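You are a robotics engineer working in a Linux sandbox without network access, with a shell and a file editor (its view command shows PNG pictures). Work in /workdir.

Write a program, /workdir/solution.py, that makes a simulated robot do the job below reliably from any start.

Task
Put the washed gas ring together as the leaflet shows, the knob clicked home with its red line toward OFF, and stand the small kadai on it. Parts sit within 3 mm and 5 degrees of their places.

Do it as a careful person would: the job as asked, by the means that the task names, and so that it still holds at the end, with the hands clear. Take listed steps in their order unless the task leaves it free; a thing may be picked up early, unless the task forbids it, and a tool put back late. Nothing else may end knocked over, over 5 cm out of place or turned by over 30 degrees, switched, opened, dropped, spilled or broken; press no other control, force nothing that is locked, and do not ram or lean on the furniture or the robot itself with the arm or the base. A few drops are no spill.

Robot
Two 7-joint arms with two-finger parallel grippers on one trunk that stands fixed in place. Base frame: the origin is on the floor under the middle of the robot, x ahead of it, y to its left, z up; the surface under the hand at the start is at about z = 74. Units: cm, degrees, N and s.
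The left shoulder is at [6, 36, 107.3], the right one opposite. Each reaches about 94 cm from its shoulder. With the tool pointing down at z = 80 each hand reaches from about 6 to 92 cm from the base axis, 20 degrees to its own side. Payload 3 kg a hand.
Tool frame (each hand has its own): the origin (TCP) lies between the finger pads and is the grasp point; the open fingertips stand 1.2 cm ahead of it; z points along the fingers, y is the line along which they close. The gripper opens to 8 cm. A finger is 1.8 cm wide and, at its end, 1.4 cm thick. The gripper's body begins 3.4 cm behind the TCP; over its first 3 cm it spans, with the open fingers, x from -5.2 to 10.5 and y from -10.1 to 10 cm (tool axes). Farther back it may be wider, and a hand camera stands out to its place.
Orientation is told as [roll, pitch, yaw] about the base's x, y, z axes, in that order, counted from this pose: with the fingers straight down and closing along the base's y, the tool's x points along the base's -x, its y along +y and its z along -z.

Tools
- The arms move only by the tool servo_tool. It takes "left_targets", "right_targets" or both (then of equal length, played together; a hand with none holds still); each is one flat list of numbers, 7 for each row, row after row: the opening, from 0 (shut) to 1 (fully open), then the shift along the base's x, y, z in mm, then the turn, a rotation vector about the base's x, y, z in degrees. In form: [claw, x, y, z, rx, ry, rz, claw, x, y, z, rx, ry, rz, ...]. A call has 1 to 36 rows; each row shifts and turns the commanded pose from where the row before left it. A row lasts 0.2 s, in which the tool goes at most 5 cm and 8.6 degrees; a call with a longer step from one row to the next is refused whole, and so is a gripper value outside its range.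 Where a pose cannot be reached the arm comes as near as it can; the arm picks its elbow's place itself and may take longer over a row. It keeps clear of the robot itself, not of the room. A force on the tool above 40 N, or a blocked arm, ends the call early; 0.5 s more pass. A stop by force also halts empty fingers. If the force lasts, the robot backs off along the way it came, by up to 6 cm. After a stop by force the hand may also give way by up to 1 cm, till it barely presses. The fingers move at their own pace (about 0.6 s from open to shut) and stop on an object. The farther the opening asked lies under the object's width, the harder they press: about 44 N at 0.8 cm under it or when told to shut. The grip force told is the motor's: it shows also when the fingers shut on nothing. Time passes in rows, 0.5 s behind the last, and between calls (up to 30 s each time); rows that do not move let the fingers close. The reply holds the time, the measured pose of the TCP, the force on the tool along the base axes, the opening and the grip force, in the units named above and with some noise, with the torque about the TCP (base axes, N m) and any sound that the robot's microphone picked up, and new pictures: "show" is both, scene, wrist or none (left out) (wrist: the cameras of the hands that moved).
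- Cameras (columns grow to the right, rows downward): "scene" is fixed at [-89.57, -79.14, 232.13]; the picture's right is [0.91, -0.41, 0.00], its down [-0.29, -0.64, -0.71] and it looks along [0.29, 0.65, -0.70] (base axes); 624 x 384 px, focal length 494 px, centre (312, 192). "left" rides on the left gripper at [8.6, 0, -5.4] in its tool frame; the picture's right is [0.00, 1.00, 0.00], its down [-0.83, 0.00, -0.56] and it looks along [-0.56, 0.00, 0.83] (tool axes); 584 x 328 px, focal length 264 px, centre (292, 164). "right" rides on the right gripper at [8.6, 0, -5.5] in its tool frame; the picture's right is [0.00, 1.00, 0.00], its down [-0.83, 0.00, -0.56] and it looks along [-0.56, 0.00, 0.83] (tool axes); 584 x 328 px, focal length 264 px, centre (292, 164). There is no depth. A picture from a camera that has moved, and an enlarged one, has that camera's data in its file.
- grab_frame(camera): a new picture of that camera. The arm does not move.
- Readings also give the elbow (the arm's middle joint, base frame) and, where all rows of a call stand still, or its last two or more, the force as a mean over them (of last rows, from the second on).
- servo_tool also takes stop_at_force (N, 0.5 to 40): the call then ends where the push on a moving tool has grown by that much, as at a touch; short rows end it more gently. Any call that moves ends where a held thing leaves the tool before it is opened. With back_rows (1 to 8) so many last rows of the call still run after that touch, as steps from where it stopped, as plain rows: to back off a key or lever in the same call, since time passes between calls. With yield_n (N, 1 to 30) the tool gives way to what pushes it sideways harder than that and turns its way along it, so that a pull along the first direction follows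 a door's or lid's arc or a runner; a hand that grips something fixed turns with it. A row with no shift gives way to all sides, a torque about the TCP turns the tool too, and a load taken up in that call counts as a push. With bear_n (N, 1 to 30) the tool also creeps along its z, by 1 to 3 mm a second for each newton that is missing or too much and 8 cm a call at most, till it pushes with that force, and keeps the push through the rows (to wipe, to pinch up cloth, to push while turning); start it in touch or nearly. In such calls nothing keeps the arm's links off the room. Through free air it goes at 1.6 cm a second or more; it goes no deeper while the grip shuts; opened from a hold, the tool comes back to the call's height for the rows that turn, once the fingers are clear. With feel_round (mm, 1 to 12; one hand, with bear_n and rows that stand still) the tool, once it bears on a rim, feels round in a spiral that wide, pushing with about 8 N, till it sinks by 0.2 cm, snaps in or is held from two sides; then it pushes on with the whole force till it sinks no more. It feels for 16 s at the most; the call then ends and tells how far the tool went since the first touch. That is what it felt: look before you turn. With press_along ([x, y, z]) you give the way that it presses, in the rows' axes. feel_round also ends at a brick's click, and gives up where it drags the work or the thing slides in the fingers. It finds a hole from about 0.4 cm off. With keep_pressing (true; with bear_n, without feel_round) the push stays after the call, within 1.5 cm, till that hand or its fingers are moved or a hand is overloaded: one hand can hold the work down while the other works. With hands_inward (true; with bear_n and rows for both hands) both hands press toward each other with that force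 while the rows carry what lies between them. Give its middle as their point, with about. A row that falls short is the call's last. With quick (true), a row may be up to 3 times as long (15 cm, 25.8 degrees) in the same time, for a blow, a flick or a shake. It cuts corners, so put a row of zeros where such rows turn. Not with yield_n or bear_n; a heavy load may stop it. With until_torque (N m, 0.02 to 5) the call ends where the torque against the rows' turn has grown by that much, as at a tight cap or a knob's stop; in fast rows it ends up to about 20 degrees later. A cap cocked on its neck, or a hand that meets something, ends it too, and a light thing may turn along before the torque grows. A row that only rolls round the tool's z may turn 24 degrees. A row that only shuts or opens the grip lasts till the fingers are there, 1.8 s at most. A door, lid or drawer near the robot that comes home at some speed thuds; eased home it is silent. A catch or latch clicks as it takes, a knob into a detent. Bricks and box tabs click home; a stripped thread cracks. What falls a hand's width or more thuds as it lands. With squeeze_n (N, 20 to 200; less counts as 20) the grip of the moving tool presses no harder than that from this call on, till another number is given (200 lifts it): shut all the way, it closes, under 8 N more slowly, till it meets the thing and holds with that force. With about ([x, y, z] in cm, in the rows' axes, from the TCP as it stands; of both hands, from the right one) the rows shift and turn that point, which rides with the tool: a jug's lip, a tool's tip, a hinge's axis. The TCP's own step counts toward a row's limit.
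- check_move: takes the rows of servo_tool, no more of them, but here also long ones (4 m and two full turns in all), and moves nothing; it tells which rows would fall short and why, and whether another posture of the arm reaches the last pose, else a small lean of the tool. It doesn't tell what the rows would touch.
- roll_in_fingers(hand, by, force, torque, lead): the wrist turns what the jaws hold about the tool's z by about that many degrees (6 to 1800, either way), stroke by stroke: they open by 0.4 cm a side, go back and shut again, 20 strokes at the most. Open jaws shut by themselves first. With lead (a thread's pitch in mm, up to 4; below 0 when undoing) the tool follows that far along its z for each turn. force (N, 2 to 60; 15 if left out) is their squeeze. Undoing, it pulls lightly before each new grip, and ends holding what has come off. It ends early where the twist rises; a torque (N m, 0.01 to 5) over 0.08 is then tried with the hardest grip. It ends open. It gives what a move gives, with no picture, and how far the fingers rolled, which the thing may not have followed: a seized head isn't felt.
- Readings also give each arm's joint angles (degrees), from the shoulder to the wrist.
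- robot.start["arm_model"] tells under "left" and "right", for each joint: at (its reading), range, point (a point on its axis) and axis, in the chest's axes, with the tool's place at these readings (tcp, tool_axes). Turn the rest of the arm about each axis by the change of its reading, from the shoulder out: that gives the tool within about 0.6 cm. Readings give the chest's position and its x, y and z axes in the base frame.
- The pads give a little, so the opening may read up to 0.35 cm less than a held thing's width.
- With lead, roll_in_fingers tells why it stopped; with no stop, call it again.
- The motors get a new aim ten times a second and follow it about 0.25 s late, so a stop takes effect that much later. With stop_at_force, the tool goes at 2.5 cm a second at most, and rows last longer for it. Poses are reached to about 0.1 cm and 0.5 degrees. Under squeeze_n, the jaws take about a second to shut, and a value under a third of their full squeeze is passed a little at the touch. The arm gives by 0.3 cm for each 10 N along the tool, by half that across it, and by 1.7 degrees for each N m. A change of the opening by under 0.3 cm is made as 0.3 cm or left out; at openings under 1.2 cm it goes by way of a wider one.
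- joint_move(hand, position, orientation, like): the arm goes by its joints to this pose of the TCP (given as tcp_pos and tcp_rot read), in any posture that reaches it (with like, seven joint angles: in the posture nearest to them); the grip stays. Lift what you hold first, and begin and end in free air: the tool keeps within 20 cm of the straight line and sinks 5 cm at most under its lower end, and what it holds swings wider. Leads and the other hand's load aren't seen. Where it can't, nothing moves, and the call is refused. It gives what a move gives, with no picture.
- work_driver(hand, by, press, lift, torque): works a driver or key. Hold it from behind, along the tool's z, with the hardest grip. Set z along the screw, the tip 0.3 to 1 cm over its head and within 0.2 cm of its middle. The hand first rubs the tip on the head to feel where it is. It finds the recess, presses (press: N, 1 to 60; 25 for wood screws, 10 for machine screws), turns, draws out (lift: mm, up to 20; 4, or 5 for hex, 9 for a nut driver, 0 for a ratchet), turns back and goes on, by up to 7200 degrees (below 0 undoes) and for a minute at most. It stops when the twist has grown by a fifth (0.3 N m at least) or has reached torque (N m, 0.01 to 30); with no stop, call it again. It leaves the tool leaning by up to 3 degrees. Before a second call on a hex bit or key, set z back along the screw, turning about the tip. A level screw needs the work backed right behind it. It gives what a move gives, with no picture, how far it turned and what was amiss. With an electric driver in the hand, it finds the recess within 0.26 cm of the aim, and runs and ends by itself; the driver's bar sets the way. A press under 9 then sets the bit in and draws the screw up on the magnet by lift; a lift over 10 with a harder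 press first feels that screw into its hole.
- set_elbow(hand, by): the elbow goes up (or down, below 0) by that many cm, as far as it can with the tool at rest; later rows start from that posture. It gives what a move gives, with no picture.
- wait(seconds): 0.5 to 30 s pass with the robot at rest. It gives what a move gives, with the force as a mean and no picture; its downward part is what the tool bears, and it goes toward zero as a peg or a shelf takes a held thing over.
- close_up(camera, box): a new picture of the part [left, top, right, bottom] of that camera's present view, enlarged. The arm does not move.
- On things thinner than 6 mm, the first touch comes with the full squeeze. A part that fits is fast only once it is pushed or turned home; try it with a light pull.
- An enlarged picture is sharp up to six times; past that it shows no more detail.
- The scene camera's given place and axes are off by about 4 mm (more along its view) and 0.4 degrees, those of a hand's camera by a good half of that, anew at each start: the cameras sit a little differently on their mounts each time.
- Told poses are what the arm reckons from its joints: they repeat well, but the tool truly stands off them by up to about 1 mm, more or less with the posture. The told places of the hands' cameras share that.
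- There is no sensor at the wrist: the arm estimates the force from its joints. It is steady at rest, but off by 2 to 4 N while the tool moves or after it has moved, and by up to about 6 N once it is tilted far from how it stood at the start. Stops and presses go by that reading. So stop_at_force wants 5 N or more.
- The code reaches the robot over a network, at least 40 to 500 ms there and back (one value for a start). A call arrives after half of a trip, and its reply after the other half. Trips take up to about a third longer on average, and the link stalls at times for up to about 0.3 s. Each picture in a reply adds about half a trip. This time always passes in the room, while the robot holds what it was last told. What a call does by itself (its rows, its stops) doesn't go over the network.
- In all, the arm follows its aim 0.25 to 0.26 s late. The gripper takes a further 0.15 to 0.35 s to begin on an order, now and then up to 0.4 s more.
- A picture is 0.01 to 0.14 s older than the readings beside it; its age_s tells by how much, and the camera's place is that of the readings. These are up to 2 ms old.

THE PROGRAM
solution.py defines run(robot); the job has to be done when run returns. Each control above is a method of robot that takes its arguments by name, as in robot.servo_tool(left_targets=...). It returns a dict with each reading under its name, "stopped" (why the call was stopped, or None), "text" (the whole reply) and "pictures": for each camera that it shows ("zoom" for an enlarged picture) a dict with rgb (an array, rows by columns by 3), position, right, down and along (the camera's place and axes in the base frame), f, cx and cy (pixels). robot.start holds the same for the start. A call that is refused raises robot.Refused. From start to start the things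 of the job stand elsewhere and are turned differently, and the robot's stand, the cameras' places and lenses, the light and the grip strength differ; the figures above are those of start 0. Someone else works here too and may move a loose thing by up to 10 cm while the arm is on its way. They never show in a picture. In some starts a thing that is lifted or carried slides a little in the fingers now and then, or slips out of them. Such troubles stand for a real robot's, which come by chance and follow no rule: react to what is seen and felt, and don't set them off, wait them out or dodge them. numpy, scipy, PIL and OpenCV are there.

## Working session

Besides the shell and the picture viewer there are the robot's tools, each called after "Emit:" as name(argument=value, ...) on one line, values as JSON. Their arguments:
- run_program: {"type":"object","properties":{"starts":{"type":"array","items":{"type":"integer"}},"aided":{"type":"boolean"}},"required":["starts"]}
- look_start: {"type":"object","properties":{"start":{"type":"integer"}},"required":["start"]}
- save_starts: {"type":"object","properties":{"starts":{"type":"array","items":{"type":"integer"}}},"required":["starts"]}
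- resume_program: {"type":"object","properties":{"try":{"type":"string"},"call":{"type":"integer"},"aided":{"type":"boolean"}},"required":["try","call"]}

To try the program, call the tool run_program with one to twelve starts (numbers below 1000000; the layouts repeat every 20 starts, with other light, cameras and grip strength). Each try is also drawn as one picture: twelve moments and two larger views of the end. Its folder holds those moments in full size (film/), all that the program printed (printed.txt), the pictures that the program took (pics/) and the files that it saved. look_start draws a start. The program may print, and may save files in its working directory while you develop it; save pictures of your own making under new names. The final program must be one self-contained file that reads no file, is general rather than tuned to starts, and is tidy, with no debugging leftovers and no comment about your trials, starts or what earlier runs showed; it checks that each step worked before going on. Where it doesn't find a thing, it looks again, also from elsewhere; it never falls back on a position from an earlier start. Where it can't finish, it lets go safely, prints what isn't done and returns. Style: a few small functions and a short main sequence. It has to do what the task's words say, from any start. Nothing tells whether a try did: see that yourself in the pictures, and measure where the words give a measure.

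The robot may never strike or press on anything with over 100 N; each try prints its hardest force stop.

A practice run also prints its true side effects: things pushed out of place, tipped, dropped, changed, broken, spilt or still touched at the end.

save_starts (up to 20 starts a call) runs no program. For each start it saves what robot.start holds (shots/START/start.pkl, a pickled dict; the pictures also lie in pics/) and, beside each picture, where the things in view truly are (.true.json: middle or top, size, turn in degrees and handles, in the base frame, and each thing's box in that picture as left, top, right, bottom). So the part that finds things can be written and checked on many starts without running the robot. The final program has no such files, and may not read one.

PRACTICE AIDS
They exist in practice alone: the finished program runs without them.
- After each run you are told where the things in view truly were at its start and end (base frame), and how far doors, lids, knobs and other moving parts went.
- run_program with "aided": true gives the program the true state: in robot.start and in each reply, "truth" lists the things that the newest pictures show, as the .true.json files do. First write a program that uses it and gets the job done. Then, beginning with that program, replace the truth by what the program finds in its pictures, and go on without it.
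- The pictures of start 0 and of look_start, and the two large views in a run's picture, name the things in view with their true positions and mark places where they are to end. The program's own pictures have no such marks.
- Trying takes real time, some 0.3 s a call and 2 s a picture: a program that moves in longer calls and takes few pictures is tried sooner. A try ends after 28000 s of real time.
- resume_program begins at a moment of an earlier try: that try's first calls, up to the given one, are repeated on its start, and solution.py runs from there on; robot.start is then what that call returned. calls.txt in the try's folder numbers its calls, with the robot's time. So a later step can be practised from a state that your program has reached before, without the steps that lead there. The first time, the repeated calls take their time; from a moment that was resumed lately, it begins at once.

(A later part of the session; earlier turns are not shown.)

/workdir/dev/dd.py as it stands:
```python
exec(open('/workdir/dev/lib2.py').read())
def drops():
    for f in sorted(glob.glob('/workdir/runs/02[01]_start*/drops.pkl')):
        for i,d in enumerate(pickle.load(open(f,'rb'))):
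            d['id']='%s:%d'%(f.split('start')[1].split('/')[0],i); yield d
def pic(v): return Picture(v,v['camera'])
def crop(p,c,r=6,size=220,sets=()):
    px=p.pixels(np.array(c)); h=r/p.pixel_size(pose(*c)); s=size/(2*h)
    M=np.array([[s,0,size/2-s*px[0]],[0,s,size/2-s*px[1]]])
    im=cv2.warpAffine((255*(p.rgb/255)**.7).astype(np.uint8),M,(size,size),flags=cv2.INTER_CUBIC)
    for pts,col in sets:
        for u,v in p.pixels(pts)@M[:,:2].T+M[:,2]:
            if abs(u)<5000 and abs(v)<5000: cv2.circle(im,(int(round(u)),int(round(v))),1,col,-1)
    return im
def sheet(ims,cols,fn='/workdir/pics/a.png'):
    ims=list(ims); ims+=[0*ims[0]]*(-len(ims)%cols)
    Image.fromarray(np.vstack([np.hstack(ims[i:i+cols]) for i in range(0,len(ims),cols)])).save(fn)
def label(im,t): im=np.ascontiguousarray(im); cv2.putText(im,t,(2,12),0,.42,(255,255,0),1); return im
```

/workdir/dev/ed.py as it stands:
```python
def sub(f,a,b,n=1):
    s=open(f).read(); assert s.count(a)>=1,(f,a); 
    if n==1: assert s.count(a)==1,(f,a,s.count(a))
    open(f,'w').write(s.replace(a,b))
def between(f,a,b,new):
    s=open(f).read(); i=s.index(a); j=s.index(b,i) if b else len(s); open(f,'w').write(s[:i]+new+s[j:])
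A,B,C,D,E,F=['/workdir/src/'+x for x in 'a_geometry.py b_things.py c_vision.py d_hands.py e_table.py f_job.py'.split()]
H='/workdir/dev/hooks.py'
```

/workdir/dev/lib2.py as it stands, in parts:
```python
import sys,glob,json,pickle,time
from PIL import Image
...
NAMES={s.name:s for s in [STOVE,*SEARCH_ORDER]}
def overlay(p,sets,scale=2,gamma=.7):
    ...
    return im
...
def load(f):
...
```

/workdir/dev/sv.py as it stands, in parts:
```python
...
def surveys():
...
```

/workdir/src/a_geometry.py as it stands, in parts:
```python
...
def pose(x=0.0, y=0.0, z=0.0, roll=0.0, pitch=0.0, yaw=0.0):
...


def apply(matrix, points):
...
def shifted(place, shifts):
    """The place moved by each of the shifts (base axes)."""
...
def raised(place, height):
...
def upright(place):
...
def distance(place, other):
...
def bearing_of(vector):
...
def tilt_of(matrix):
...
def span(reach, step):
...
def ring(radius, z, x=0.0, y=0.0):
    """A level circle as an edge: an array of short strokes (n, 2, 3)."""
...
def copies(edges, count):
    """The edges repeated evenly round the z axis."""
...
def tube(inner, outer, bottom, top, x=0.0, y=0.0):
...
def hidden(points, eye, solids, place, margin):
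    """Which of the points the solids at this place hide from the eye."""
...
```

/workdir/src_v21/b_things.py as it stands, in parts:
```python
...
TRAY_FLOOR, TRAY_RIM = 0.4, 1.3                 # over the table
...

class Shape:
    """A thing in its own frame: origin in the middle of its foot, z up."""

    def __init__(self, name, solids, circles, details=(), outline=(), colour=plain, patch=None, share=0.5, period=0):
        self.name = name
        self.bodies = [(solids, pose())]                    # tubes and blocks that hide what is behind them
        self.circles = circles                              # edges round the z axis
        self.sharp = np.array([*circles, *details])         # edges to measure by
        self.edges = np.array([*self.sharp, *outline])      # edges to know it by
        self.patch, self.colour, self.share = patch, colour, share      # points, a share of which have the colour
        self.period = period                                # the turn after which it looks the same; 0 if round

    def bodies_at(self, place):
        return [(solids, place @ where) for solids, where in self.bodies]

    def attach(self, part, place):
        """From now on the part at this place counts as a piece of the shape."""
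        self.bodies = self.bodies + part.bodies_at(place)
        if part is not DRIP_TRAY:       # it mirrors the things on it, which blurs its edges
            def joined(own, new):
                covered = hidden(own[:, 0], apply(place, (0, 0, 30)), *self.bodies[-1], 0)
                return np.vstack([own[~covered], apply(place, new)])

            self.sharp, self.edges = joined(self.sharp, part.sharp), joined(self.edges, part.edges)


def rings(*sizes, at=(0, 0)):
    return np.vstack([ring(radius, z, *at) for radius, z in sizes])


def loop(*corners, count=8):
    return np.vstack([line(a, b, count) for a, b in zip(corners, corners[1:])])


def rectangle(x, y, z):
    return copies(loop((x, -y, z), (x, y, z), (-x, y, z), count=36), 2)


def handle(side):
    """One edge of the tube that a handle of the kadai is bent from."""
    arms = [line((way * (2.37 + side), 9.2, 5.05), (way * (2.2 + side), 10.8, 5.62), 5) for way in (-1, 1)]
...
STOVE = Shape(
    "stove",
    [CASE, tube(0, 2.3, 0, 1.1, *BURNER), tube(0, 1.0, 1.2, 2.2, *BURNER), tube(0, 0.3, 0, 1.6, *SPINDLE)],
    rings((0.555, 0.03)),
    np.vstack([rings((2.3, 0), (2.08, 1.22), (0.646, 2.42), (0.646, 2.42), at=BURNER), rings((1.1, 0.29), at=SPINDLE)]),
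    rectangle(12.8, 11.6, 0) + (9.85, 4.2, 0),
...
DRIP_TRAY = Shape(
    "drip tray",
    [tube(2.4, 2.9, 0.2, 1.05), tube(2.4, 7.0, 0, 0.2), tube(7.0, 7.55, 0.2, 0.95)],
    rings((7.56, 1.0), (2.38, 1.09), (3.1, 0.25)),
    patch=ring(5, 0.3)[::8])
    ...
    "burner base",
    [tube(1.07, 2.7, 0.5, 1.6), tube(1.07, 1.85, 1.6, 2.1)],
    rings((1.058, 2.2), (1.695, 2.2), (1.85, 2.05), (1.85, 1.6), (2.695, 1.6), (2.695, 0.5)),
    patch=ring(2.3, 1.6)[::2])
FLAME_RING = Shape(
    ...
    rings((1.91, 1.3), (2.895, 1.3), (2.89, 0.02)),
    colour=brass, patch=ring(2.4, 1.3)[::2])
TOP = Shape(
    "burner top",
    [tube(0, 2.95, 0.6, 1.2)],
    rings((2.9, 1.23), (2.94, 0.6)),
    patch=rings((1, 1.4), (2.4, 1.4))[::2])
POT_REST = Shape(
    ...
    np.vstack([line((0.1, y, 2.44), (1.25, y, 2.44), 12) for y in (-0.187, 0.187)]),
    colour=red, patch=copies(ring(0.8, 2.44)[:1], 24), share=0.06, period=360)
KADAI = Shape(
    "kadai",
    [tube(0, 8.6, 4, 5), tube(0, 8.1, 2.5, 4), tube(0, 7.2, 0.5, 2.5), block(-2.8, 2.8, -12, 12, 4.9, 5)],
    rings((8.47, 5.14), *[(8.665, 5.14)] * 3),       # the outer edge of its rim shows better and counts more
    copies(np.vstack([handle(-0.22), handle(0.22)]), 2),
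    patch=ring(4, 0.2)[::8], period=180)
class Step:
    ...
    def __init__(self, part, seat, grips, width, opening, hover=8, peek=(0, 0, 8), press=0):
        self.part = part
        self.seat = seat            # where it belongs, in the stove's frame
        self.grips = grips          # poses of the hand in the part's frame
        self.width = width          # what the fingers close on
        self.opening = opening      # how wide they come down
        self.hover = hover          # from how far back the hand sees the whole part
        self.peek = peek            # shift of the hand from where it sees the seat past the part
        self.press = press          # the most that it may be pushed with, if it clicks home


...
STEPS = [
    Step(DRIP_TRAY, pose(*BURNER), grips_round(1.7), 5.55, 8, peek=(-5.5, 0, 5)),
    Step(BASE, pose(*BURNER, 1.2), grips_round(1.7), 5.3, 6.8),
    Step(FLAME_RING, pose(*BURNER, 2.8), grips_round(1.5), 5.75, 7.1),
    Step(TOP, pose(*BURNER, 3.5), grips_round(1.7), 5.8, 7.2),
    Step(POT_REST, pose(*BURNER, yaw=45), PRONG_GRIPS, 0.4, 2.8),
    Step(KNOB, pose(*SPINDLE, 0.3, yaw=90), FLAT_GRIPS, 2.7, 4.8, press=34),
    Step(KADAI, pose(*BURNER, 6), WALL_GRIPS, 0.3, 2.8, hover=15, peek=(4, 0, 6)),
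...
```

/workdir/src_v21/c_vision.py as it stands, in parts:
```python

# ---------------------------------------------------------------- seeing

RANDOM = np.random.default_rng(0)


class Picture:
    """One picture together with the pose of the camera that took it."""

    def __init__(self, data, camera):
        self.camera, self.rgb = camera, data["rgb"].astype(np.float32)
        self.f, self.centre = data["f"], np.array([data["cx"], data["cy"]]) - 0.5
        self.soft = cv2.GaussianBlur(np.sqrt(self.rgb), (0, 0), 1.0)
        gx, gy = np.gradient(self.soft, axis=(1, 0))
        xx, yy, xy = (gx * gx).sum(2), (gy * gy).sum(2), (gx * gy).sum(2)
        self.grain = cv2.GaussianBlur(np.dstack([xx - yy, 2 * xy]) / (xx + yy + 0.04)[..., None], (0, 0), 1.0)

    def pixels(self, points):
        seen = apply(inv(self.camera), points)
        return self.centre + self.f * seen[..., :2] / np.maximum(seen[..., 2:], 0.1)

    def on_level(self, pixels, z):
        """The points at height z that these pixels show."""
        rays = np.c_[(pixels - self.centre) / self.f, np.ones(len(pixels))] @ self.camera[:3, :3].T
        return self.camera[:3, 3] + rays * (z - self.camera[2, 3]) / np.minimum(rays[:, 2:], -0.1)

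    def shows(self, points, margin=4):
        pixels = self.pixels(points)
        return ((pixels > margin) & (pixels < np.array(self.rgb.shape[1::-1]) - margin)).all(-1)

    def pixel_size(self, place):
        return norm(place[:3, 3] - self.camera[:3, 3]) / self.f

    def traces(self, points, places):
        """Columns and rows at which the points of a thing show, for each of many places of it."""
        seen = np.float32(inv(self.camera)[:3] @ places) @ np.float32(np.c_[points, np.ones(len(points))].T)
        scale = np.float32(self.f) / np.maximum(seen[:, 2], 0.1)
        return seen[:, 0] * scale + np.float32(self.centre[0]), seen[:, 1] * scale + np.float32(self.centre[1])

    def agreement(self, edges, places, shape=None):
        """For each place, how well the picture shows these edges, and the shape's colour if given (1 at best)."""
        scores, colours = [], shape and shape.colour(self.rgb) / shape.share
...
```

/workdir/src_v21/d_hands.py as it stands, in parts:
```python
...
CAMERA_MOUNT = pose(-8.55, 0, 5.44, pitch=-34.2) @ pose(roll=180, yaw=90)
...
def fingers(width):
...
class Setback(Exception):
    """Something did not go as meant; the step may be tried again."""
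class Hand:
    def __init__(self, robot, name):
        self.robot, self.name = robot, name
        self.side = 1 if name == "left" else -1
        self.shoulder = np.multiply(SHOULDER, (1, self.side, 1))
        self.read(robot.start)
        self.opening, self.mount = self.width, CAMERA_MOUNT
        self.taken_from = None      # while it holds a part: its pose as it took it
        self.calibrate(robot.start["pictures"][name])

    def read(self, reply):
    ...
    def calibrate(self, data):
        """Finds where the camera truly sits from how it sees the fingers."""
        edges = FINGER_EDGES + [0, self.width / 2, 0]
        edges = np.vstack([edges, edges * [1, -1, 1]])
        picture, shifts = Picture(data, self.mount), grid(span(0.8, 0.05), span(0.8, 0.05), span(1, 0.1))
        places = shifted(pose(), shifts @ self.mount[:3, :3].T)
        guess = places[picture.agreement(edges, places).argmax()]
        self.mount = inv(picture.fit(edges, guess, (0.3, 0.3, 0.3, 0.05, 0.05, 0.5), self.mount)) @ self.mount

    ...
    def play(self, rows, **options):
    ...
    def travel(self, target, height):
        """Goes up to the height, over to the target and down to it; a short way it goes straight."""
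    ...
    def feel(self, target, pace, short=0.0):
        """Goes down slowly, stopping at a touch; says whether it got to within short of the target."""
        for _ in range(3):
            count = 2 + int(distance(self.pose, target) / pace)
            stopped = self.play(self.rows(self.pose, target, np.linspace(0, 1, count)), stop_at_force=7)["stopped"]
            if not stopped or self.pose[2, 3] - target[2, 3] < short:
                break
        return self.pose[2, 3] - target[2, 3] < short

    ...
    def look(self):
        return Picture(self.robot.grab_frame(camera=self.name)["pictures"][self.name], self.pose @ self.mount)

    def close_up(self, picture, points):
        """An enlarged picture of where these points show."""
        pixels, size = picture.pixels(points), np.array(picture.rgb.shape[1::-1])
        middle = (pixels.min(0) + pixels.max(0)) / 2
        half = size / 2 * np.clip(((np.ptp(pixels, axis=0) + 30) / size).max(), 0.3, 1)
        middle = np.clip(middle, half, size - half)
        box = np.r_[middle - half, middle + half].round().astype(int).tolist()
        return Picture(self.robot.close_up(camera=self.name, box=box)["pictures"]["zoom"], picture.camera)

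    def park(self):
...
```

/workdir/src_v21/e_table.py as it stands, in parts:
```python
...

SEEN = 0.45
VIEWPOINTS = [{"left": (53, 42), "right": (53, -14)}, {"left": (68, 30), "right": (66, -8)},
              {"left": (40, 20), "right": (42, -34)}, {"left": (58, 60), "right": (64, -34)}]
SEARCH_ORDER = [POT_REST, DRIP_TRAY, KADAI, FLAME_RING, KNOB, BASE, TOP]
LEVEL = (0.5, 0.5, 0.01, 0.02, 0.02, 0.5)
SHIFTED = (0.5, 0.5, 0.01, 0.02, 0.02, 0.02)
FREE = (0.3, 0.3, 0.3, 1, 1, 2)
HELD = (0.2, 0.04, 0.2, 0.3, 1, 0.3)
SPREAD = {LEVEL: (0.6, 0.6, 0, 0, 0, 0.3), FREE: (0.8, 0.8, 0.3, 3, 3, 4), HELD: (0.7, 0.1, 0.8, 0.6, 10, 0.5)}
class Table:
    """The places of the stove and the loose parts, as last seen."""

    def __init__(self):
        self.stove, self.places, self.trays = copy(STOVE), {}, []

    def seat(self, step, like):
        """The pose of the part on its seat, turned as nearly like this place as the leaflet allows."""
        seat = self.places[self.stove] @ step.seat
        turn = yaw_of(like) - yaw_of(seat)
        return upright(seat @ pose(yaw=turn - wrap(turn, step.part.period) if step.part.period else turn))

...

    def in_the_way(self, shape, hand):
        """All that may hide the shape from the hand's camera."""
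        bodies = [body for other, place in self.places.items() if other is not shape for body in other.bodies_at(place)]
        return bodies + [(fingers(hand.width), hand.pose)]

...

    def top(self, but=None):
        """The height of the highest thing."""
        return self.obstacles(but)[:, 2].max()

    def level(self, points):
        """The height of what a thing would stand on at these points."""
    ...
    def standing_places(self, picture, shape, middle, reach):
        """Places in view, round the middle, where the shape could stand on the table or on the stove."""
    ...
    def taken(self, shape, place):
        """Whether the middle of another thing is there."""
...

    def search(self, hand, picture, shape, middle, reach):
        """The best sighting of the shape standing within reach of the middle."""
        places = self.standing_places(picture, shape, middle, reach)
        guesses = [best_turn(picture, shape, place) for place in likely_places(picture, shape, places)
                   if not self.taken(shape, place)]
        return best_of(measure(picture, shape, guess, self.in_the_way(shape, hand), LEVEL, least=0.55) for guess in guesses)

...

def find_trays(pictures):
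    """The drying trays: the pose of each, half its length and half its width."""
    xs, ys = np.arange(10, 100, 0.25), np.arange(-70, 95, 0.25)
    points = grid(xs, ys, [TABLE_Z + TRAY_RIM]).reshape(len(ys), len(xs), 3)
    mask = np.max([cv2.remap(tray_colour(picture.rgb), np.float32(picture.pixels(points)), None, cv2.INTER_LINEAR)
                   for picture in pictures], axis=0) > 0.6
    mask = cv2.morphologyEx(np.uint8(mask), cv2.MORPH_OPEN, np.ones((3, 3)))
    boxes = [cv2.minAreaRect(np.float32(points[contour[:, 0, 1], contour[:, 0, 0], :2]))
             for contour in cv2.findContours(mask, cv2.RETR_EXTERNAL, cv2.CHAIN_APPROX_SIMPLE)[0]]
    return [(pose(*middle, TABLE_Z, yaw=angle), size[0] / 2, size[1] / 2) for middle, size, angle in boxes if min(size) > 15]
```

```bash
cd /workdir && cat > /tmp/e.py <<'E'
exec(open('dev/ed.py').read())
between(B,'class Shape:','def rings(','''class Shape:
    """A thing in its own frame: origin in the middle of its foot, z up."""

    def __init__(self, name, solids, circles, details=(), outline=(), underside=None,
                 colour=plain, patch=None, share=0.5, period=0):
        self.name = name
        self.bodies = [(solids, pose())]                    # tubes and blocks, the widest first
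        self.radius, self.waist = solids[0][5], np.mean(solids[0][6:])
        self.circles = circles                              # edges round the z axis
        self.sharp = np.array([*circles, *details])         # edges to measure by
        self.edges = np.array([*self.sharp, *outline])      # edges to know it by
        self.points = self.edges[:, 0]                      # points to keep clear of
        self.patch, self.colour, self.share = patch, colour, share      # points, a share of which have the colour
        self.period = period                                # the turn after which it looks the same; 0 if round
        self.underside = None if underside is None else Shape(
            name, solids, underside, colour=plain if colour is red else colour, patch=patch * (1, 1, 0))

    def face(self, place, eye):
        """The shape as it looks from there."""
        return self.underside if self.underside and apply(inv(place), eye)[2] < self.waist else self

    def lies(self):
        """Ways in which it may come to lie after a fall, as poses about the middle of its waist."""
        step, most = (22.5, 180) if self.underside else (10, 40)
        return [pose(yaw=yaw) @ pose(roll=tilt) @ pose(z=-self.waist) for tilt in np.arange(0, most + 1, step)
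                for yaw in np.linspace(0, 360, int(360 * np.sin(np.radians(tilt)) / step) or 1, endpoint=False)]

    def bodies_at(self, place):
        return [(solids, place @ where) for solids, where in self.bodies]

    def attach(self, part, place):
        """From now on the part at this place counts as a piece of the shape."""
        self.bodies = self.bodies + part.bodies_at(place)
        self.points = np.vstack([self.points, apply(place, part.points)])
        if part is not DRIP_TRAY:       # it mirrors the things on it, which blurs its edges
            def joined(own, new):
                covered = hidden(own[:, 0], apply(place, (0, 0, 30)), *self.bodies[-1], 0)
                return np.vstack([own[~covered], apply(place, new)])

            self.sharp, self.edges = joined(self.sharp, part.sharp), joined(self.edges, part.edges)


''')
sub(B,"[tube(2.4, 2.9, 0.2, 1.05), tube(2.4, 7.0, 0, 0.2), tube(7.0, 7.55, 0.2, 0.95)]","[tube(7.0, 7.55, 0.2, 0.95), tube(2.4, 7.0, 0, 0.2), tube(2.4, 2.9, 0.2, 1.05)]")
sub(B,"tube(1.07, 1.85, 1.6, 2.1)],","tube(1.07, 1.85, 1.6, 2.1), tube(1.07, 2.2, 0.15, 0.5)],")
sub(B,"    patch=ring(2.3, 1.6)[::2])","    underside=rings((2.24, 0), (1.19, 0), (1.07, 0.15), (2.695, 0.5), (2.695, 1.6)),\n    patch=ring(2.1, 1.6)[::2])")
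sub(B,"    colour=brass, patch","    underside=rings((2.04, 0), (1.92, 0.15), (2.89, 0.02), (2.895, 1.3)),\n    colour=brass, patch")
sub(B,"[tube(0, 2.95, 0.6, 1.2)],","[tube(0, 2.95, 0.6, 1.2), tube(0, 1.7, 0.1, 0.6)],")
sub(B,"    patch=rings((1, 1.4), (2.4, 1.4))","    underside=rings((1.85, 0.19), (1.67, 0), (2.94, 0.6), (2.9, 1.23)),\n    patch=rings((1, 1.4), (2.4, 1.4))")
sub(B,"    colour=red, patch=copies(","    underside=rings((0.46, 0), (1.89, 0), (1.89, 0.49), (1.39, 2.24)),\n    colour=red, patch=copies(")
sub(B,"FLAT_GRIPS, 2.7, 4.8,","FLAT_GRIPS, 2.7, 4.2,")

open(C,'w').write('''

# ---------------------------------------------------------------- seeing

RANDOM = np.random.default_rng(0)


class Picture:
    """One picture together with the pose of the camera that took it and the bodies of the fingers in it."""

    def __init__(self, data, camera, fingers=()):
        self.camera, self.eye, self.fingers = camera, camera[:3, 3], fingers
        self.f, self.centre = data["f"], np.array([data["cx"], data["cy"]]) - 0.5
        self.rgb = data["rgb"].astype(np.float32)
        self.colours = {colour: colour(self.rgb) for colour in (red, brass, plain)}
        self.soft = cv2.GaussianBlur(np.sqrt(self.rgb), (0, 0), 1.0)
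        gx, gy = np.gradient(self.soft, axis=(1, 0))
        xx, yy, xy = (gx * gx).sum(2), (gy * gy).sum(2), (gx * gy).sum(2)
        slope = xx + yy + 1e-6
        ridge = cv2.morphologyEx(slope ** 0.5, cv2.MORPH_TOPHAT, cv2.getStructuringElement(cv2.MORPH_ELLIPSE, (5, 5))) ** 2
        weight = ridge / (ridge + 0.002 + 0.04 * slope) / slope       # shading and highlights make no ridges
        self.grain = cv2.GaussianBlur(np.dstack([xx - yy, 2 * xy]) * weight[..., None], (0, 0), 1.0)

    def pixels(self, points):
        seen = apply(inv(self.camera), points)
        return self.centre + self.f * seen[..., :2] / np.maximum(seen[..., 2:], 0.1)

    def shows(self, points, margin=4):
        pixels = self.pixels(points)
        return ((pixels > margin) & (pixels < np.array(self.rgb.shape[1::-1]) - margin)).all(-1)

    def pixel_size(self, place):
        return distance(place, self.camera) / self.f

    def traces(self, points, places):
        """Columns and rows at which the points of a thing show, for each of many places of it."""
        seen = np.float32(inv(self.camera)[:3] @ places) @ np.float32(np.c_[points, np.ones(len(points))].T)
        scale = np.float32(self.f) / np.maximum(seen[:, 2], 0.1)
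        return seen[:, 0] * scale + np.float32(self.centre[0]), seen[:, 1] * scale + np.float32(self.centre[1])

    def agreement(self, edges, places):
        """For each place, how well the picture shows these edges (1 at best)."""
        scores = []
        for some in batches(places):
            (u, v), (u1, v1) = self.traces(edges[:, 0], some), self.traces(edges[:, 1], some)
            a, b, grain = u1 - u, v1 - v, cv2.remap(self.grain, u, v, cv2.INTER_LINEAR)
            scores.append((((b * b - a * a) * grain[..., 0] - 2 * a * b * grain[..., 1]) / (a * a + b * b + 1e-9)).mean(1))
        return np.concatenate(scores)

    def colour_match(self, shape, places):
        """For each place, how well the picture shows the shape's colour (1 at best)."""
        shares = [cv2.remap(self.colours[shape.colour], *self.traces(shape.patch[:, 0], some), cv2.INTER_LINEAR).mean(1)
                  for some in batches(places)]
        return 0.2 + 0.8 * np.minimum(np.concatenate(shares) / shape.share, 1)

    def visible(self, edges, shape, place, others):
        """Those of the shape's edges that are in view; others are the bodies of other things."""
        points = apply(place, edges[:, 0])
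        clear = self.shows(points)
        for bodies, margin in ((shape.bodies_at(place), -0.03), ([*others, *self.fingers], 0.15)):
            for body in bodies:
                clear &= ~hidden(points, self.eye, *body, margin)
        return edges[clear]

    def nearest_edges(self, strokes, reach):
        """For each stroke, the strongest edge within reach pixels across it: pixel, normal, weight."""
        start, end = self.pixels(strokes).transpose(1, 0, 2)
        normal = (end - start)[:, ::-1] * [1, -1] / norm(end - start, axis=1)[:, None]
        steps = span(reach + 1, 0.5)
        across = (start[:, None] + steps[:, None] * normal[:, None]).astype(np.float32)
        profile = cv2.remap(self.soft, across, None, cv2.INTER_LINEAR, borderMode=cv2.BORDER_REPLICATE)
        slope, steps = norm(profile[:, 2:] - profile[:, :-2], axis=2), steps[2:-2]
        before, here, after = slope[:, :-2], slope[:, 1:-1], slope[:, 2:]
        peaks = here * (here > before) * (here >= after)
        best = np.arange(len(start)), (np.sqrt(peaks) * np.exp(-(steps / reach) ** 2)).argmax(1)
        fine = 0.25 * (before - after)[best] / np.minimum((before - 2 * here + after)[best], -1e-6)
        offset = steps[best[1]] + np.clip(fine, -0.25, 0.25)
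        return start + offset[:, None] * normal, normal, np.clip(peaks[best] / 0.3, 0, 1)


def batches(places):
    return np.array_split(places, len(places) // 2000 + 1)


def views_of(pictures, shape, place, others, kind="sharp"):
    """Pairs of a picture and the edges of this kind that it should show of the shape at about this place."""
    views = [(picture, picture.visible(getattr(shape.face(place, picture.eye), kind), shape, place, others))
             for picture in pictures]
    return [(picture, edges) for picture, edges in views if len(edges) >= 10]


def agreement(views, places):
    return np.average([picture.agreement(edges, places) for picture, edges in views], 0, [len(edges) for _, edges in views])


def climb(views, guess, spread, pivot=None):
    """The pose that agrees best with the views, out of many drawn ever closer round the best so far.

    The spread tells how far it may be shifted along and turned about the axes of the pivot (or its own).
    """
    pivot, places = guess if pivot is None else pivot, guess[None]
    for scale, count in ((1, 20000), (0.3, 6000), (0.1, 4000)):
        count //= len(views) ** 2
        changes = RANDOM.normal(size=(count, 6)) * spread * scale * RANDOM.uniform(0.3, 1.2, (count, 1)) ** 2
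        moves = shifted(pose(), changes[:, :3])
        moves[:, :3, :3] = Rotation.from_rotvec(changes[:, 3:], degrees=True).as_matrix()
        places = pivot @ moves @ inv(pivot) @ places[RANDOM.integers(len(places), size=count)]
        scores = agreement(views, places) - 0.04 * norm(places[:, :3, 3] - guess[:3, 3], axis=1)
        places = places[np.argsort(scores)[-40:]]
    return places[-1]


def fit(views, guess, slack, pivot=None):
    """The pose close to the guess that lays the edges on the pictures; the slack is told like a spread."""
    pivot, change = guess if pivot is None else pivot, np.zeros(6)

    def moved(change):
        return pivot @ pose(*change) @ inv(pivot) @ guess

    def misfit(change, matches, reach):
        place = moved(change)
        miss = np.concatenate([weight * ((picture.pixels(apply(place, edges[:, 0])) - found) * normal).sum(1)
                               for (picture, edges), (found, normal, weight) in zip(views, matches)])
        return np.r_[miss / np.sqrt(np.hypot(1, miss * 5 / reach)), change / slack]

    for reach in (4, 3, 2) if views else ():
        matches = [picture.nearest_edges(apply(moved(change), edges), reach) for picture, edges in views]
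        change = least_squares(misfit, change, method="lm", max_nfev=60, args=(matches, reach)).x
    return moved(change)


def measure(pictures, shape, guess, others, slack, spread=None, pivot=None, least=0.1):
    """A score for how well the pictures show the shape about the guess, and its pose there."""
    views = views_of(pictures, shape, guess, others, "edges")
    if spread and views:
        guess = climb(views, guess, spread, pivot)
    views = views_of(pictures, shape, guess, others)
    if sum(len(edges) for _, edges in views) < least * len(shape.sharp):
        return 0, guess
    place, colours = fit(views, guess, slack, pivot), []
    for picture, patch in views_of(pictures, shape, place, others, "patch"):
        face = shape.face(place, picture.eye)
        if len(patch) > 0.7 * len(face.patch):
            colours.append(picture.colour_match(face, place[None])[0])
    return (agreement(views, place[None])[0] * max(colours, default=1) if views else 0), place


def likely_places(picture, shape, edges, places):
    """The few places that agree best with the picture, at least 2 cm apart, each with its score."""
    for some_edges, count in ((edges[::len(edges) // 12], 4000), (edges, 4000)):
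        scores = picture.agreement(some_edges, places) * picture.colour_match(shape, places)
        order = np.argsort(-scores)[:count]
        scores, places = scores[order], places[order]
    return spaced(zip(scores, places), 5)


def spaced(sightings, count):
    """The best of the sightings that lie at least 2 cm apart."""
    best = []
    for score, place in sorted(sightings, key=lambda sighting: -sighting[0]):
        if len(best) < count and score > 0.1 and all(norm(place[:2, 3] - other[:2, 3]) > 2 for _, other in best):
            best.append((score, place))
    return best


def best_turn(picture, shape, place):
    if not shape.face(place, picture.eye).period:
        return place
    places = place @ np.array([pose(yaw=yaw) for yaw in span(shape.period / 2, shape.period / 600)])
    return places[(picture.agreement(shape.edges, places) * picture.colour_match(shape, places)).argmax()]


def best_of(sightings):
    return max(sightings, key=lambda sighting: sighting[0], default=(0, None))
''')

sub(D,"self.opening, self.mount = self.width, CAMERA_MOUNT","self.opening, self.mount = 8, CAMERA_MOUNT")
sub(D,"inv(picture.fit(edges, guess, (0.3","inv(fit([(picture, edges)], guess, (0.3")
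sub(D,'''        return Picture(self.robot.grab_frame(camera=self.name)["pictures"][self.name], self.pose @ self.mount)''','''        data = self.robot.grab_frame(camera=self.name)["pictures"][self.name]
        return Picture(data, self.pose @ self.mount, [(fingers(self.width), self.pose)])''')
sub(D,'["pictures"]["zoom"], picture.camera)','["pictures"]["zoom"], picture.camera, picture.fingers)')
sub(D,'''"""Goes down slowly, stopping at a touch;''','''"""Goes slowly, stopping at a touch;''')
sub(D,"if not stopped or self.pose[2, 3] - target[2, 3] < short:","if not stopped or distance(self.pose, target) < short:")
sub(D,"return self.pose[2, 3] - target[2, 3] < short","return distance(self.pose, target) < short")
sub(D,'''        self.opening = opening
        self.play([[opening / 8,''','''        self.opening = min(opening, 8)
        self.play([[self.opening / 8,''')

between(E,'SEEN = 0.45','VIEWPOINTS','SEEN, CERTAIN = 0.35, 0.5\n')
between(E,'    def __init__(self):','    def seat(','''    def __init__(self):
        self.stove, self.places, self.trays = copy(STOVE), {}, []
        self.homes = {}         # where each thing was first seen
        self.bumps = []         # points at which the fingers met something

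''')
between(E,'    def in_the_way(','    def top(','''    def others(self, shape):
        """The bodies of all but the shape."""
        return [body for other, place in self.places.items() if other is not shape for body in other.bodies_at(place)]

    def obstacles(self, shape):
        """Points on the edges of all but the shape."""
        things = [apply(place, other.points) for other, place in self.places.items() if other is not shape]
        rims = [apply(place, rectangle(x - inset, y - inset, TRAY_RIM)[:, 0])
                for place, x, y in self.trays for inset in (0, 0.6)]
        return np.vstack(things + rims + self.bumps)

''')
between(E,'    def search(','def find_trays','''    def search(self, picture, shape, middle, reach):
        """The best sighting of the shape standing within reach of the middle."""
        places = self.standing_places(picture, shape, middle, reach)
        guesses = likely_places(picture, shape, shape.circles, places) if len(places) else []
        return best_of(measure([picture], shape, best_turn(picture, shape, guess), self.others(shape), LEVEL, least=0.55)
                       for _, guess in guesses if not self.taken(shape, guess))

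    def note(self, pictures, shapes):
        """Notes the places of those shapes that the pictures show standing."""
        for shape in shapes:
            score, place = best_of(self.search(picture, shape, picture.eye[:2], 50) for picture in pictures)
            if score > SEEN:
                self.places[shape] = place
                self.homes.setdefault(shape, place)

    def survey(self, hands):
        """Looks for the trays, the stove and the parts from above, from further places as long as one is missing."""
        shapes, earlier = [self.stove, *SEARCH_ORDER], []
        for pictures in overviews(hands):
            earlier += pictures
            if len(self.trays) < 2:
                self.trays = find_trays(earlier)
            self.note(pictures, [shape for shape in shapes if shape not in self.places])
            if len(self.places) == len(shapes):
                break

    def sharpen(self, hand, picture, shape, guess, slack, pivot=None):
        """Measures the shape once more, in an enlarged picture."""
        enlarged = [hand.close_up(picture, apply(guess, edges[:, 0]))
                    for _, edges in views_of([picture], shape, guess, self.others(shape))]
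        views = views_of(enlarged, shape, guess, self.others(shape))
        place = fit(views, guess, slack, pivot)
        self.places[shape] = fit(views, upright(place), LEVEL) if slack is FREE and tilt_of(place) < 2.5 else place
        return self.places[shape]

    def refine(self, hand, picture, shape, slack=FREE):
        """Measures the shape anew where it was; says whether it is there."""
        before = self.places[shape]
        guesses = [before] if shape is self.stove or not shape.period else [before, best_turn(picture, shape, before)]
        score, place = best_of(measure([picture], shape, guess, self.others(shape), slack, spread)
                               for guess in guesses for spread in (None, SPREAD[slack]))
        if score > SEEN:
            self.sharpen(hand, picture, shape, place, slack)
        return score > SEEN

    def find_again(self, hand, picture, shape, slack=FREE):
        """Measures the shape anew where it was, or else near there."""
        if not self.refine(hand, picture, shape, slack):
            score, place = self.search(picture, shape, self.places[shape][:2, 3], 12)
            if score < SEEN:
                raise Setback(f"the {shape.name} is not where it was")
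            self.sharpen(hand, picture, shape, place, slack)
        return self.places[shape]

    def find_seat(self, hand, picture, step, like):
        """Measures the stove anew; gives the part's pose on its seat."""
        stove = self.find_again(hand, picture, self.stove, LEVEL)
        edges = picture.visible(STOVE.sharp, self.stove, stove, self.others(self.stove))
        if step.press and len(edges) > 10:      # for a close fit only the stove's own edges are true enough
            self.places[self.stove] = fit([(hand.close_up(picture, apply(stove, edges[:, 0])), edges)], stove, SHIFTED)
        return self.seat(step, like)

    def find_in_hand(self, hand, picture, shape, held):
        """The pose of the part in the hand, which may have slid from where it was held."""
        score, place = best_of(measure([picture], shape, hand.pose @ held, self.others(shape), HELD, spread, hand.pose)
                               for spread in (None, SPREAD[HELD]))
        if score < SEEN:
            raise Setback(f"the {shape.name} is not seen in the hand")
        now = inv(self.sharpen(hand, picture, shape, place, HELD, hand.pose)) @ hand.pose
        if shape is KADAI:      # its handles may be out of view, but the fingers stay on the same spot of its wall
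            now = pose(yaw=bearing_of(inv(held)[:2, 3]) - bearing_of(now[:2, 3])) @ now
        return inv(now)


def overviews(hands):
    """Pictures from high above, from one pair of viewpoints after another."""
    for viewpoints in VIEWPOINTS:
        for hand in hands:
            if hand.pose[2, 3] < 102:
                hand.park()
        for hand in hands:
            hand.opening = 8
            hand.travel(pose(*viewpoints[hand.name], 113.5, pitch=25), 110)
        yield [hand.look() for hand in hands]


''')
E
python3 /tmp/e.py
cat > dev/dd2.py <<'E'
exec(open('/workdir/dev/dd.py').read())
def pic(v): return Picture(v,v['camera'],[(fingers(v['width']),v['hand'])])
HEIGHT={'burner base':2.2,'flame ring':1.3,'burner top':1.45,'knob':2.44,'drip tray':1.1,'pot rest':6,'kadai':6.1}
def table_of(d):
    t=Table(); t.trays=d['trays']
    for st in STEPS:
        if st.part.name in d['fitted']: t.stove.attach(st.part,st.seat)
    t.places[t.stove]=d['places']['stove']
    for n,r in d['all'].items():
        if n in ('stove',d['name']) or n in d['fitted']: continue
        c=r['centre']; s=NAMES[n]
        t.places[s]=pose(c[0],c[1],c[2]-HEIGHT[n]/2,yaw=r['yaw']+90+{'pot rest':45,'knob':90}.get(n,0))
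    return t
E
cat > dev/d3.py <<'E'
exec(open('/workdir/dev/dd2.py').read())
def likely_spots(table,picture,shape):
    floor=table.standing_places(picture,shape,picture.eye[:2],50); guesses=[]
    floor=floor[floor[:,0,3]<max(p[0,3] for p,x,y in table.trays)+20]
    for lie in shape.lies():
        face=shape.face(lie,(0,0,100)); edges=face.circles[~hidden(apply(lie,face.circles[:,0]),(0,0,100),shape.bodies[0][0],lie,-.03)]
        guesses+=likely_places(picture,face,edges,floor@raised(lie,-apply(lie,shape.points)[:,2].min()))
    return guesses
if __name__=='__main__':
  out=[]
  for d in drops():
    s=NAMES[d['name']]; c=np.array(d['truth']['centre']); t=table_of(d); t0=time.time(); G=[]
    for k,v in enumerate(d['views'][:2]):
        p=pic(v); g=sorted(likely_spots(t,p,s),key=lambda g:-g[0])
        G+=[(k,*x) for x in g]
    out.append(G); print(d['id'],'%.1f'%(time.time()-t0),end='; ',flush=True)
  pickle.dump(out,open('/workdir/dev/spots.pkl','wb'))
E
timeout 100 python3 dev/d3.py
```

```text
13:0 10.4; 13:1 10.1; 13:2 10.6; 13:3 10.5; 0:0 9.8; 0:1 8.9; 0:2 9.0; 0:3 8.3; 0:4 8.9; 0:5 11.0; 
```

```bash
cd /workdir && cat > /tmp/e.py <<'E'
exec(open('dev/ed.py').read())
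between(C,'def likely_places','def best_turn','''def likely_places(picture, shape, edges, places):
    """The few places at which the picture agrees best with these edges of the shape, each with its score."""
    for some in (edges[::len(edges) // 12], edges):
        scores = picture.agreement(some, places) * picture.colour_match(shape, places)
        best = np.argsort(scores)[-3000:]
        scores, places = scores[best], places[best]
    return spaced(scores, places, 5)


def spaced(scores, places, count):
    """The best few of the places that lie at least 2 cm apart, each with its score."""
    scores, places, best = np.array(scores), np.array(places), []
    while len(best) < count and scores.max(initial=0) > 0.1:
        best.append((scores.max(), places[scores.argmax()]))
        scores[norm(places[:, :2, 3] - best[-1][1][:2, 3], axis=1) < 2] = 0
    return best


''')
E
python3 /tmp/e.py; time python3 dev/d3.py > /tmp/d3.txt; tail -c 200 /tmp/d3.txt
cat > dev/d4.py <<'E'
exec(open('/workdir/dev/dd2.py').read())
out=pickle.load(open('/workdir/dev/spots.pkl','rb'))
for d,G in zip(drops(),out):
    s=NAMES[d['name']]; c=np.array(d['truth']['centre']); t=table_of(d); line_=''
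    for mode in (0,1):
        g=[(sc*(1 if mode==0 else (.6+.4*abs(T[2,2]))),T@pose(z=s.waist)) for k,sc,T in G if not t.taken(s,T@pose(z=s.waist))]
        g=spaced(*zip(*g),12)
        rank=[i for i,(sc,T) in enumerate(g) if norm(T[:2,3]-c[:2])<2]
        line_+=' | rank %s '%(rank[0] if rank else '-')+(' sc %.2f err %s tilt %3d'%(g[rank[0]][0],(g[rank[0]][1][:3,3]-c).round(1),tilt_of(g[rank[0]][1])) if rank and mode else '')+(' top %.2f t%d'%(g[0][0],tilt_of(g[0][1])) if rank[:1]!=[0] else '')
    print('%-5s %-11s %3d'%(d['id'],d['name'],d['truth']['tilt']),'SEAT' if t.taken(s,pose(*c)) else '',line_)
E
python3 dev/d4.py
```

```text
 10.8; 15:3 9.0; 15:4 11.0; 16:0 7.5; 16:1 7.9; 16:2 8.6; 17:0 8.5; 17:1 7.8; 17:2 8.3; 18:0 7.9; 18:1 8.5; 18:2 8.6; 18:3 8.7; 5:0 5.3; 5:1 8.2; 5:2 8.5; 5:3 9.3; 8:0 9.4; 8:1 8.4; 8:2 9.3; 8:3 9.5; 13:0  burner base  13   | rank 5  top 0.63 t89 | rank 0  sc 0.54 err [-0.  -0.1 -0.2] tilt 157
13:1  flame ring   22   | rank -  top 0.55 t89 | rank 3  sc 0.38 err [ 0.1 -0.4  0.4] tilt 157 top 0.42 t135
13:2  burner top   44 SEAT  | rank -  top 0.70 t89 | rank -  top 0.44 t67
13:3  knob          0   | rank -  top 0.60 t112 | rank 0  sc 0.45 err [ 0.3 -1.2  1.2] tilt 157
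0:0   burner base   0 SEAT  | rank -  top 0.59 t67 | rank -  top 0.44 t67
0:1   flame ring    0 SEAT  | rank -  top 0.59 t89 | rank -  top 0.42 t112
0:2   burner top    0 SEAT  | rank -  top 0.79 t89 | rank -  top 0.48 t89
0:3   pot rest      0 SEAT  | rank -  top 0.38 t39 | rank -  top 0.35 t39
0:4   knob          0   | rank 3  top 0.63 t112 | rank 0  sc 0.57 err [-0.3 -0.2 -1. ] tilt   0
0:5   kadai         0   | rank 0  | rank 0  sc 0.43 err [ 0.7  0.5 -2.1] tilt   9
1:0   burner base  13   | rank 8  top 0.66 t112 | rank 0  sc 0.57 err [ 0.1 -0.4 -1.4] tilt   0
1:1   flame ring   12   | rank 4  top 0.67 t67 | rank 0  sc 0.60 err [ 0.1 -0.2  0.5] tilt  22
1:2   burner top    0   | rank 10  top 0.78 t67 | rank 0  sc 0.65 err [-0.1  0.5 -0.4] tilt   0
1:3   knob        180   | rank 4  top 0.70 t112 | rank 0  sc 0.62 err [ 0. -0.  1.] tilt 180
10:0  burner base   0   | rank 6  top 0.60 t135 | rank 0  sc 0.54 err [-0.2  0.1  0.1] tilt 180
10:1  flame ring   27   | rank 11  top 0.61 t67 | rank 2  sc 0.49 err [ 0.3  0.  -0.2] tilt  22 top 0.53 t135
10:2  burner top   15   | rank -  top 0.73 t89 | rank 0  sc 0.51 err [ 0.1 -0.   0. ] tilt  22
10:3  knob          0   | rank 7  top 0.63 t135 | rank 2  sc 0.53 err [ 0.1 -0.1 -0.7] tilt  22 top 0.56 t135
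11:0  drip tray    14   | rank 0  | rank 0  sc 0.44 err [-0.2  0.7 -1. ] tilt   9
11:1  burner base  12   | rank -  top 0.65 t45 | rank 7  sc 0.47 err [-0.1 -0.5 -0.2] tilt 157 top 0.57 t45
11:2  flame ring  167   | rank 0  | rank 0  sc 0.64 err [ 0.  -0.  -0.7] tilt   0
11:3  burner top    8   | rank 3  top 0.68 t67 | rank 0  sc 0.65 err [-0.1  0.1  0.4] tilt  22
11:4  knob        180   | rank 8  top 0.63 t112 | rank 0  sc 0.57 err [ 0.2 -0.2  1.2] tilt 157
14:0  burner base 154   | rank 0  | rank 0  sc 0.59 err [-0.2 -0.4 -0.5] tilt 180
14:1  flame ring   10   | rank 0  | rank 0  sc 0.67 err [-0.2 -0.  -0.5] tilt   0
14:2  burner top   22   | rank 7  top 0.79 t67 | rank 0  sc 0.70 err [ 0. -0. -1.] tilt   0
14:3  knob          0   | rank -  top 0.66 t112 | rank 8  sc 0.44 err [-0.  -0.2 -1. ] tilt   0 top 0.49 t112
15:0  burner base   0 SEAT  | rank -  top 0.59 t89 | rank -  top 0.45 t135
15:1  flame ring   10   | rank 9  top 0.64 t67 | rank 0  sc 0.54 err [ 0.  -0.1 -0.6] tilt   0
15:2  burner top    0   | rank 0  | rank 0  sc 0.74 err [-0.2 -0.3  0.7] tilt  22
15:3  pot rest     32   | rank 0  | rank 0  sc 0.40 err [-0.9 -0.6 -3.1] tilt  29
15:4  knob         41   | rank -  top 0.57 t135 | rank 2  sc 0.47 err [-0.2 -0.7 -1.2] tilt  22 top 0.50 t135
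16:0  burner base   0   | rank -  top 0.61 t112 | rank 1  sc 0.50 err [-0.  -0.   0.1] tilt 180 top 0.52 t135
16:1  flame ring   29 SEAT  | rank -  top 0.70 t112 | rank -  top 0.52 t112
16:2  burner top    0   | rank 5  top 0.69 t67 | rank 0  sc 0.63 err [ 0.1 -0.2  0.7] tilt  22
17:0  burner base 160   | rank 4  top 0.59 t112 | rank 0  sc 0.56 err [-0.1  0.2  0.1] tilt 157
17:1  burner top  180   | rank 0  | rank 0  sc 0.74 err [ 0.1  0.2 -0.4] tilt   0
17:2  knob          0   | rank -  top 0.63 t112 | rank -  top 0.47 t112
18:0  burner base   0 SEAT  | rank -  top 0.64 t89 | rank -  top 0.43 t67
18:1  flame ring   14   | rank 0  | rank 0  sc 0.67 err [-0.1 -0.1  0.4] tilt  22
18:2  burner top  180   | rank 3  top 0.67 t89 | rank 0  sc 0.65 err [-0.1 -0.1 -0.4] tilt   0
18:3  knob         93 SEAT  | rank -  top 0.58 t112 | rank -  top 0.44 t112
5:0   drip tray     4   | rank 0  | rank 0  sc 0.61 err [-0.   0.1 -0.8] tilt   0
5:1   burner base 180   | rank 0  | rank 0  sc 0.65 err [-0.2 -0.   0.1] tilt 180
5:2   flame ring   16   | rank 0  | rank 0  sc 0.63 err [-0.1 -0.   0.3] tilt  22
5:3   burner top  167   | rank 6  top 0.75 t89 | rank 0  sc 0.55 err [-0.3 -0.4 -1.2] tilt   0
8:0   burner base   0   | rank 2  top 0.58 t112 | rank 0  sc 0.56 err [-0.1  0.2  0.1] tilt 180
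8:1   flame ring  171   | rank 0  | rank 0  sc 0.68 err [-0.1 -0.  -0.5] tilt 180
8:2   burner top    0   | rank -  top 0.67 t67 | rank -  top 0.50 t67
8:3   knob          0   | rank 3  top 0.60 t112 | rank 0  sc 0.57 err [-0.2 -0.2 -1. ] tilt   0
real	7m16.210s
user	7m28.449s
sys	0m6.562s
```

```bash
cd /workdir && cat > dev/d5.py <<'E'
exec(open('/workdir/dev/dd2.py').read())
S={n:vs for n,vs,tr in pickle.load(open('/workdir/dev/surveys.pkl','rb'))}
def lies(s,tilts,step): return [pose(yaw=yaw) @ pose(roll=tilt) @ pose(z=-s.waist) for tilt in tilts for yaw in np.linspace(0, 360, int(360 * np.sin(np.radians(tilt)) / step) or 1, endpoint=False)]
def likely_spots(table,picture,before,shape):
    floor=table.standing_places(picture,shape,picture.eye[:2],50); guesses=[]
    floor=floor[floor[:,0,3]<max(p[0,3] for p,x,y in table.trays)+20]
    for lie in lies(shape,(0,25,90,155,180),25) if shape.underside else lies(shape,(0,12,24,36),12):
        face=shape.face(lie,(0,0,100)); edges=face.circles[~hidden(apply(lie,face.circles[:,0]),(0,0,100),shape.bodies[0][0],lie,-.03)]
        places=floor@raised(lie,-apply(lie,shape.points)[:,2].min())
        for some in (edges[::len(edges) // 12], edges):
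            scores = (picture.agreement(some, places)-np.maximum(before.agreement(some,places),0)) * picture.colour_match(face, places)
            best = np.argsort(scores)[-3000:]
            scores, places = scores[best], places[best]
        guesses+=spaced(scores,places,5)
    return guesses
out=[]
for d in drops():
    s=NAMES[d['name']]; t=table_of(d); G=[]
    for k,v in enumerate(d['views'][:2]):
        b=[x for x in S[int(d['id'].split(':')[0])] if x['name']==v['name']][0]
        G+=[(k,*x) for x in likely_spots(t,pic(v),pic(b),s)]
    out.append(G)
pickle.dump(out,open('/workdir/dev/spots2.pkl','wb'))
E
time python3 dev/d5.py; sed -i "s#'/workdir/dev/spots.pkl'#sys.argv[1]#" dev/d4.py; python3 dev/d4.py dev/spots2.pkl | grep -v "| rank 0  | rank 0"
```

```text
13:2  burner top   44 SEAT  | rank -  top 0.46 t89 | rank -  top 0.35 t24
0:0   burner base   0 SEAT  | rank -  top 0.53 t89 | rank -  top 0.32 t89
0:1   flame ring    0 SEAT  | rank -  top 0.26 t89 | rank -  top 0.15 t89
0:2   burner top    0 SEAT  | rank -  top 0.48 t89 | rank -  top 0.29 t89
0:3   pot rest      0 SEAT  | rank -  top 0.37 t36 | rank -  top 0.34 t36
10:3  knob          0   | rank 1  top 0.56 t24 | rank 1  sc 0.53 err [ 0.1 -0.1 -0.6] tilt  24 top 0.53 t24
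15:0  burner base   0 SEAT  | rank -  top 0.44 t89 | rank -  top 0.26 t89
18:0  burner base   0 SEAT  | rank -  top 0.53 t89 | rank -  top 0.32 t89
18:3  knob         93 SEAT  | rank -  top 0.29 t155 | rank -  top 0.28 t155
8:2   burner top    0   | rank 10  top 0.42 t89 | rank 1  sc 0.31 err [ 0.2 -1.2 -0.4] tilt   0 top 0.32 t24
real	4m31.173s
user	4m44.922s
sys	0m3.097s
```

```bash
cd /workdir && cat > dev/d6.py <<'E'
exec(open('/workdir/dev/dd2.py').read())
ims=[]
for d in drops():
    if d['id'] in sys.argv[1:]:
        ims+=[label(crop(pic(v),d['truth']['centre'],r=8,size=200),d['id']) for v in d['views']+d['near']]
sheet(ims,6)
E
python3 dev/d6.py 8:2 10:3 18:3
```

```text
(no output)
```

View /workdir/pics/a.png

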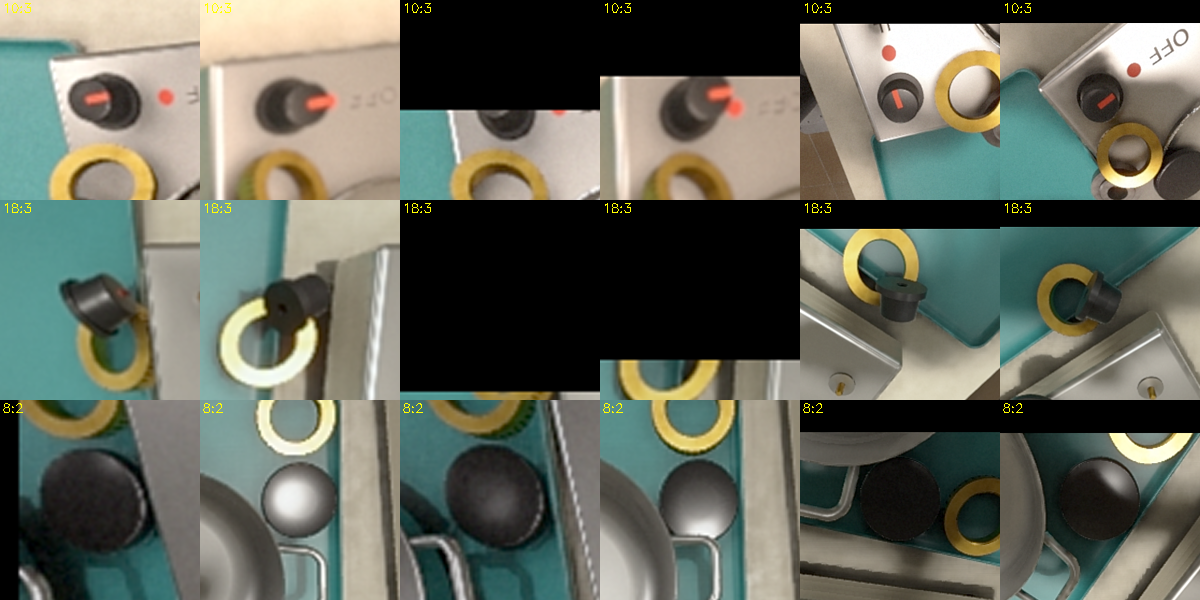

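```bash
cd /workdir && cat > /tmp/t.py <<'E'
exec(open('/workdir/dev/dd2.py').read())
for d in drops():
    if d['id']=='8:2':
        t=table_of(d); c=d['truth']['centre']; T=pose(c[0],c[1],74.4)
        for v in d['views']:
            p=pic(v); sc,P=measure([p],TOP,T,t.others(TOP),LEVEL,SPREAD[LEVEL]); print('%.2f'%sc,F(P),p.agreement(TOP.circles,P[None]),p.colour_match(TOP,P[None]),t.level(T[None,:3,3]),t.search(p,TOP,c[:2],3)[0])
        print(d['all'].keys(),[(k,v['centre']) for k,v in d['all'].items()])
for n,vs,tr in pickle.load(open('/workdir/dev/surveys.pkl','rb')):
    if n==9: print(tr)
E
python3 /tmp/t.py; grep survey runs/019_start9/printed.txt | head -8
```

```text
0.51 [49.62 -4.88 74.40 | 0.00 -0.00 0.26] [0.46610123] [1.] [74.4] 0.5139733552932739
0.51 [49.59 -5.21 74.40 | 0.00 -0.00 -0.57] [0.48708472] [1.] [74.4] 0.5311257243156433
0.62 [49.55 -4.93 74.40 | 0.00 -0.00 -0.72] [0.5635449] [1.] [74.4] 0.6138237714767456
0.60 [49.84 -5.14 74.40 | 0.00 -0.00 -0.71] [0.4952123] [1.] [74.4] 0
dict_keys(['stove', 'drip tray', 'burner base', 'flame ring', 'burner top', 'pot rest', 'kadai', 'knob']) [('stove', [50.8, 14.0, 78.2]), ('drip tray', [53.5, 14.3, 80.6]), ('burner base', [53.5, 14.3, 82.3]), ('flame ring', [43.2, -5.5, 75.0]), ('burner top', [49.6, -5.0, 75.1]), ('pot rest', [53.1, 41.3, 77.4]), ('kadai', [55.8, -15.4, 77.5]), ('knob', [32.2, -34.3, 75.2])]
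{'stove': array([52.42, 27.88, 80.  ]), 'pot rest': array([58.5, 47.9, 74.4]), 'drip tray': array([42.9, 58.6, 74.4]), 'kadai': array([ 60. , -12. ,  74.4]), 'flame ring': array([38.5, -7.9, 74.4]), 'knob': array([ 37. , -20.6,  74.4]), 'burner base': array([46.5, -3.2, 74.4]), 'burner top': array([ 46.5, -15.2,  74.4])}
  12.9 #6 survey stove [52.41 28.12 80.00 | 0.0 -0.0 -86.0] err [-0.01  0.24 -0.  ] yaw 0.0 truetilt 0
  12.9 #6 survey pot rest [58.38 47.98 74.40 | 0.0 0.0 38.3] err [-0.12  0.08 -0.  ] yaw 0.3 truetilt 0
  12.9 #6 survey drip tray [42.89 58.76 74.40 | 0.0 0.0 -0.0] err [-0.01  0.16 -0.  ] yaw 0.0 truetilt 0
  12.9 #6 survey kadai [60.05 -11.94 74.40 | 0.0 0.0 0.6] err [0.05 0.06 0.  ] yaw 0.6 truetilt 0
  12.9 #6 survey flame ring [38.64 -7.80 74.40 | 0.0 0.0 -0.0] err [ 0.14  0.1  -0.  ] yaw 0.0 truetilt 0
  12.9 #6 survey knob [37.20 -20.50 74.40 | -0.0 -0.0 131.4] err [ 0.2  0.1 -0. ] yaw 1.4 truetilt 0
  12.9 #6 survey burner base [46.64 -3.08 74.40 | 0.0 0.0 -0.0] err [ 0.14  0.12 -0.  ] yaw 0.0 truetilt 0
  12.9 #6 survey burner top [77.39 0.41 74.00 | -0.0 0.0 -0.0] err [30.89 15.61 -0.4 ] yaw 0.0 truetilt 0
```

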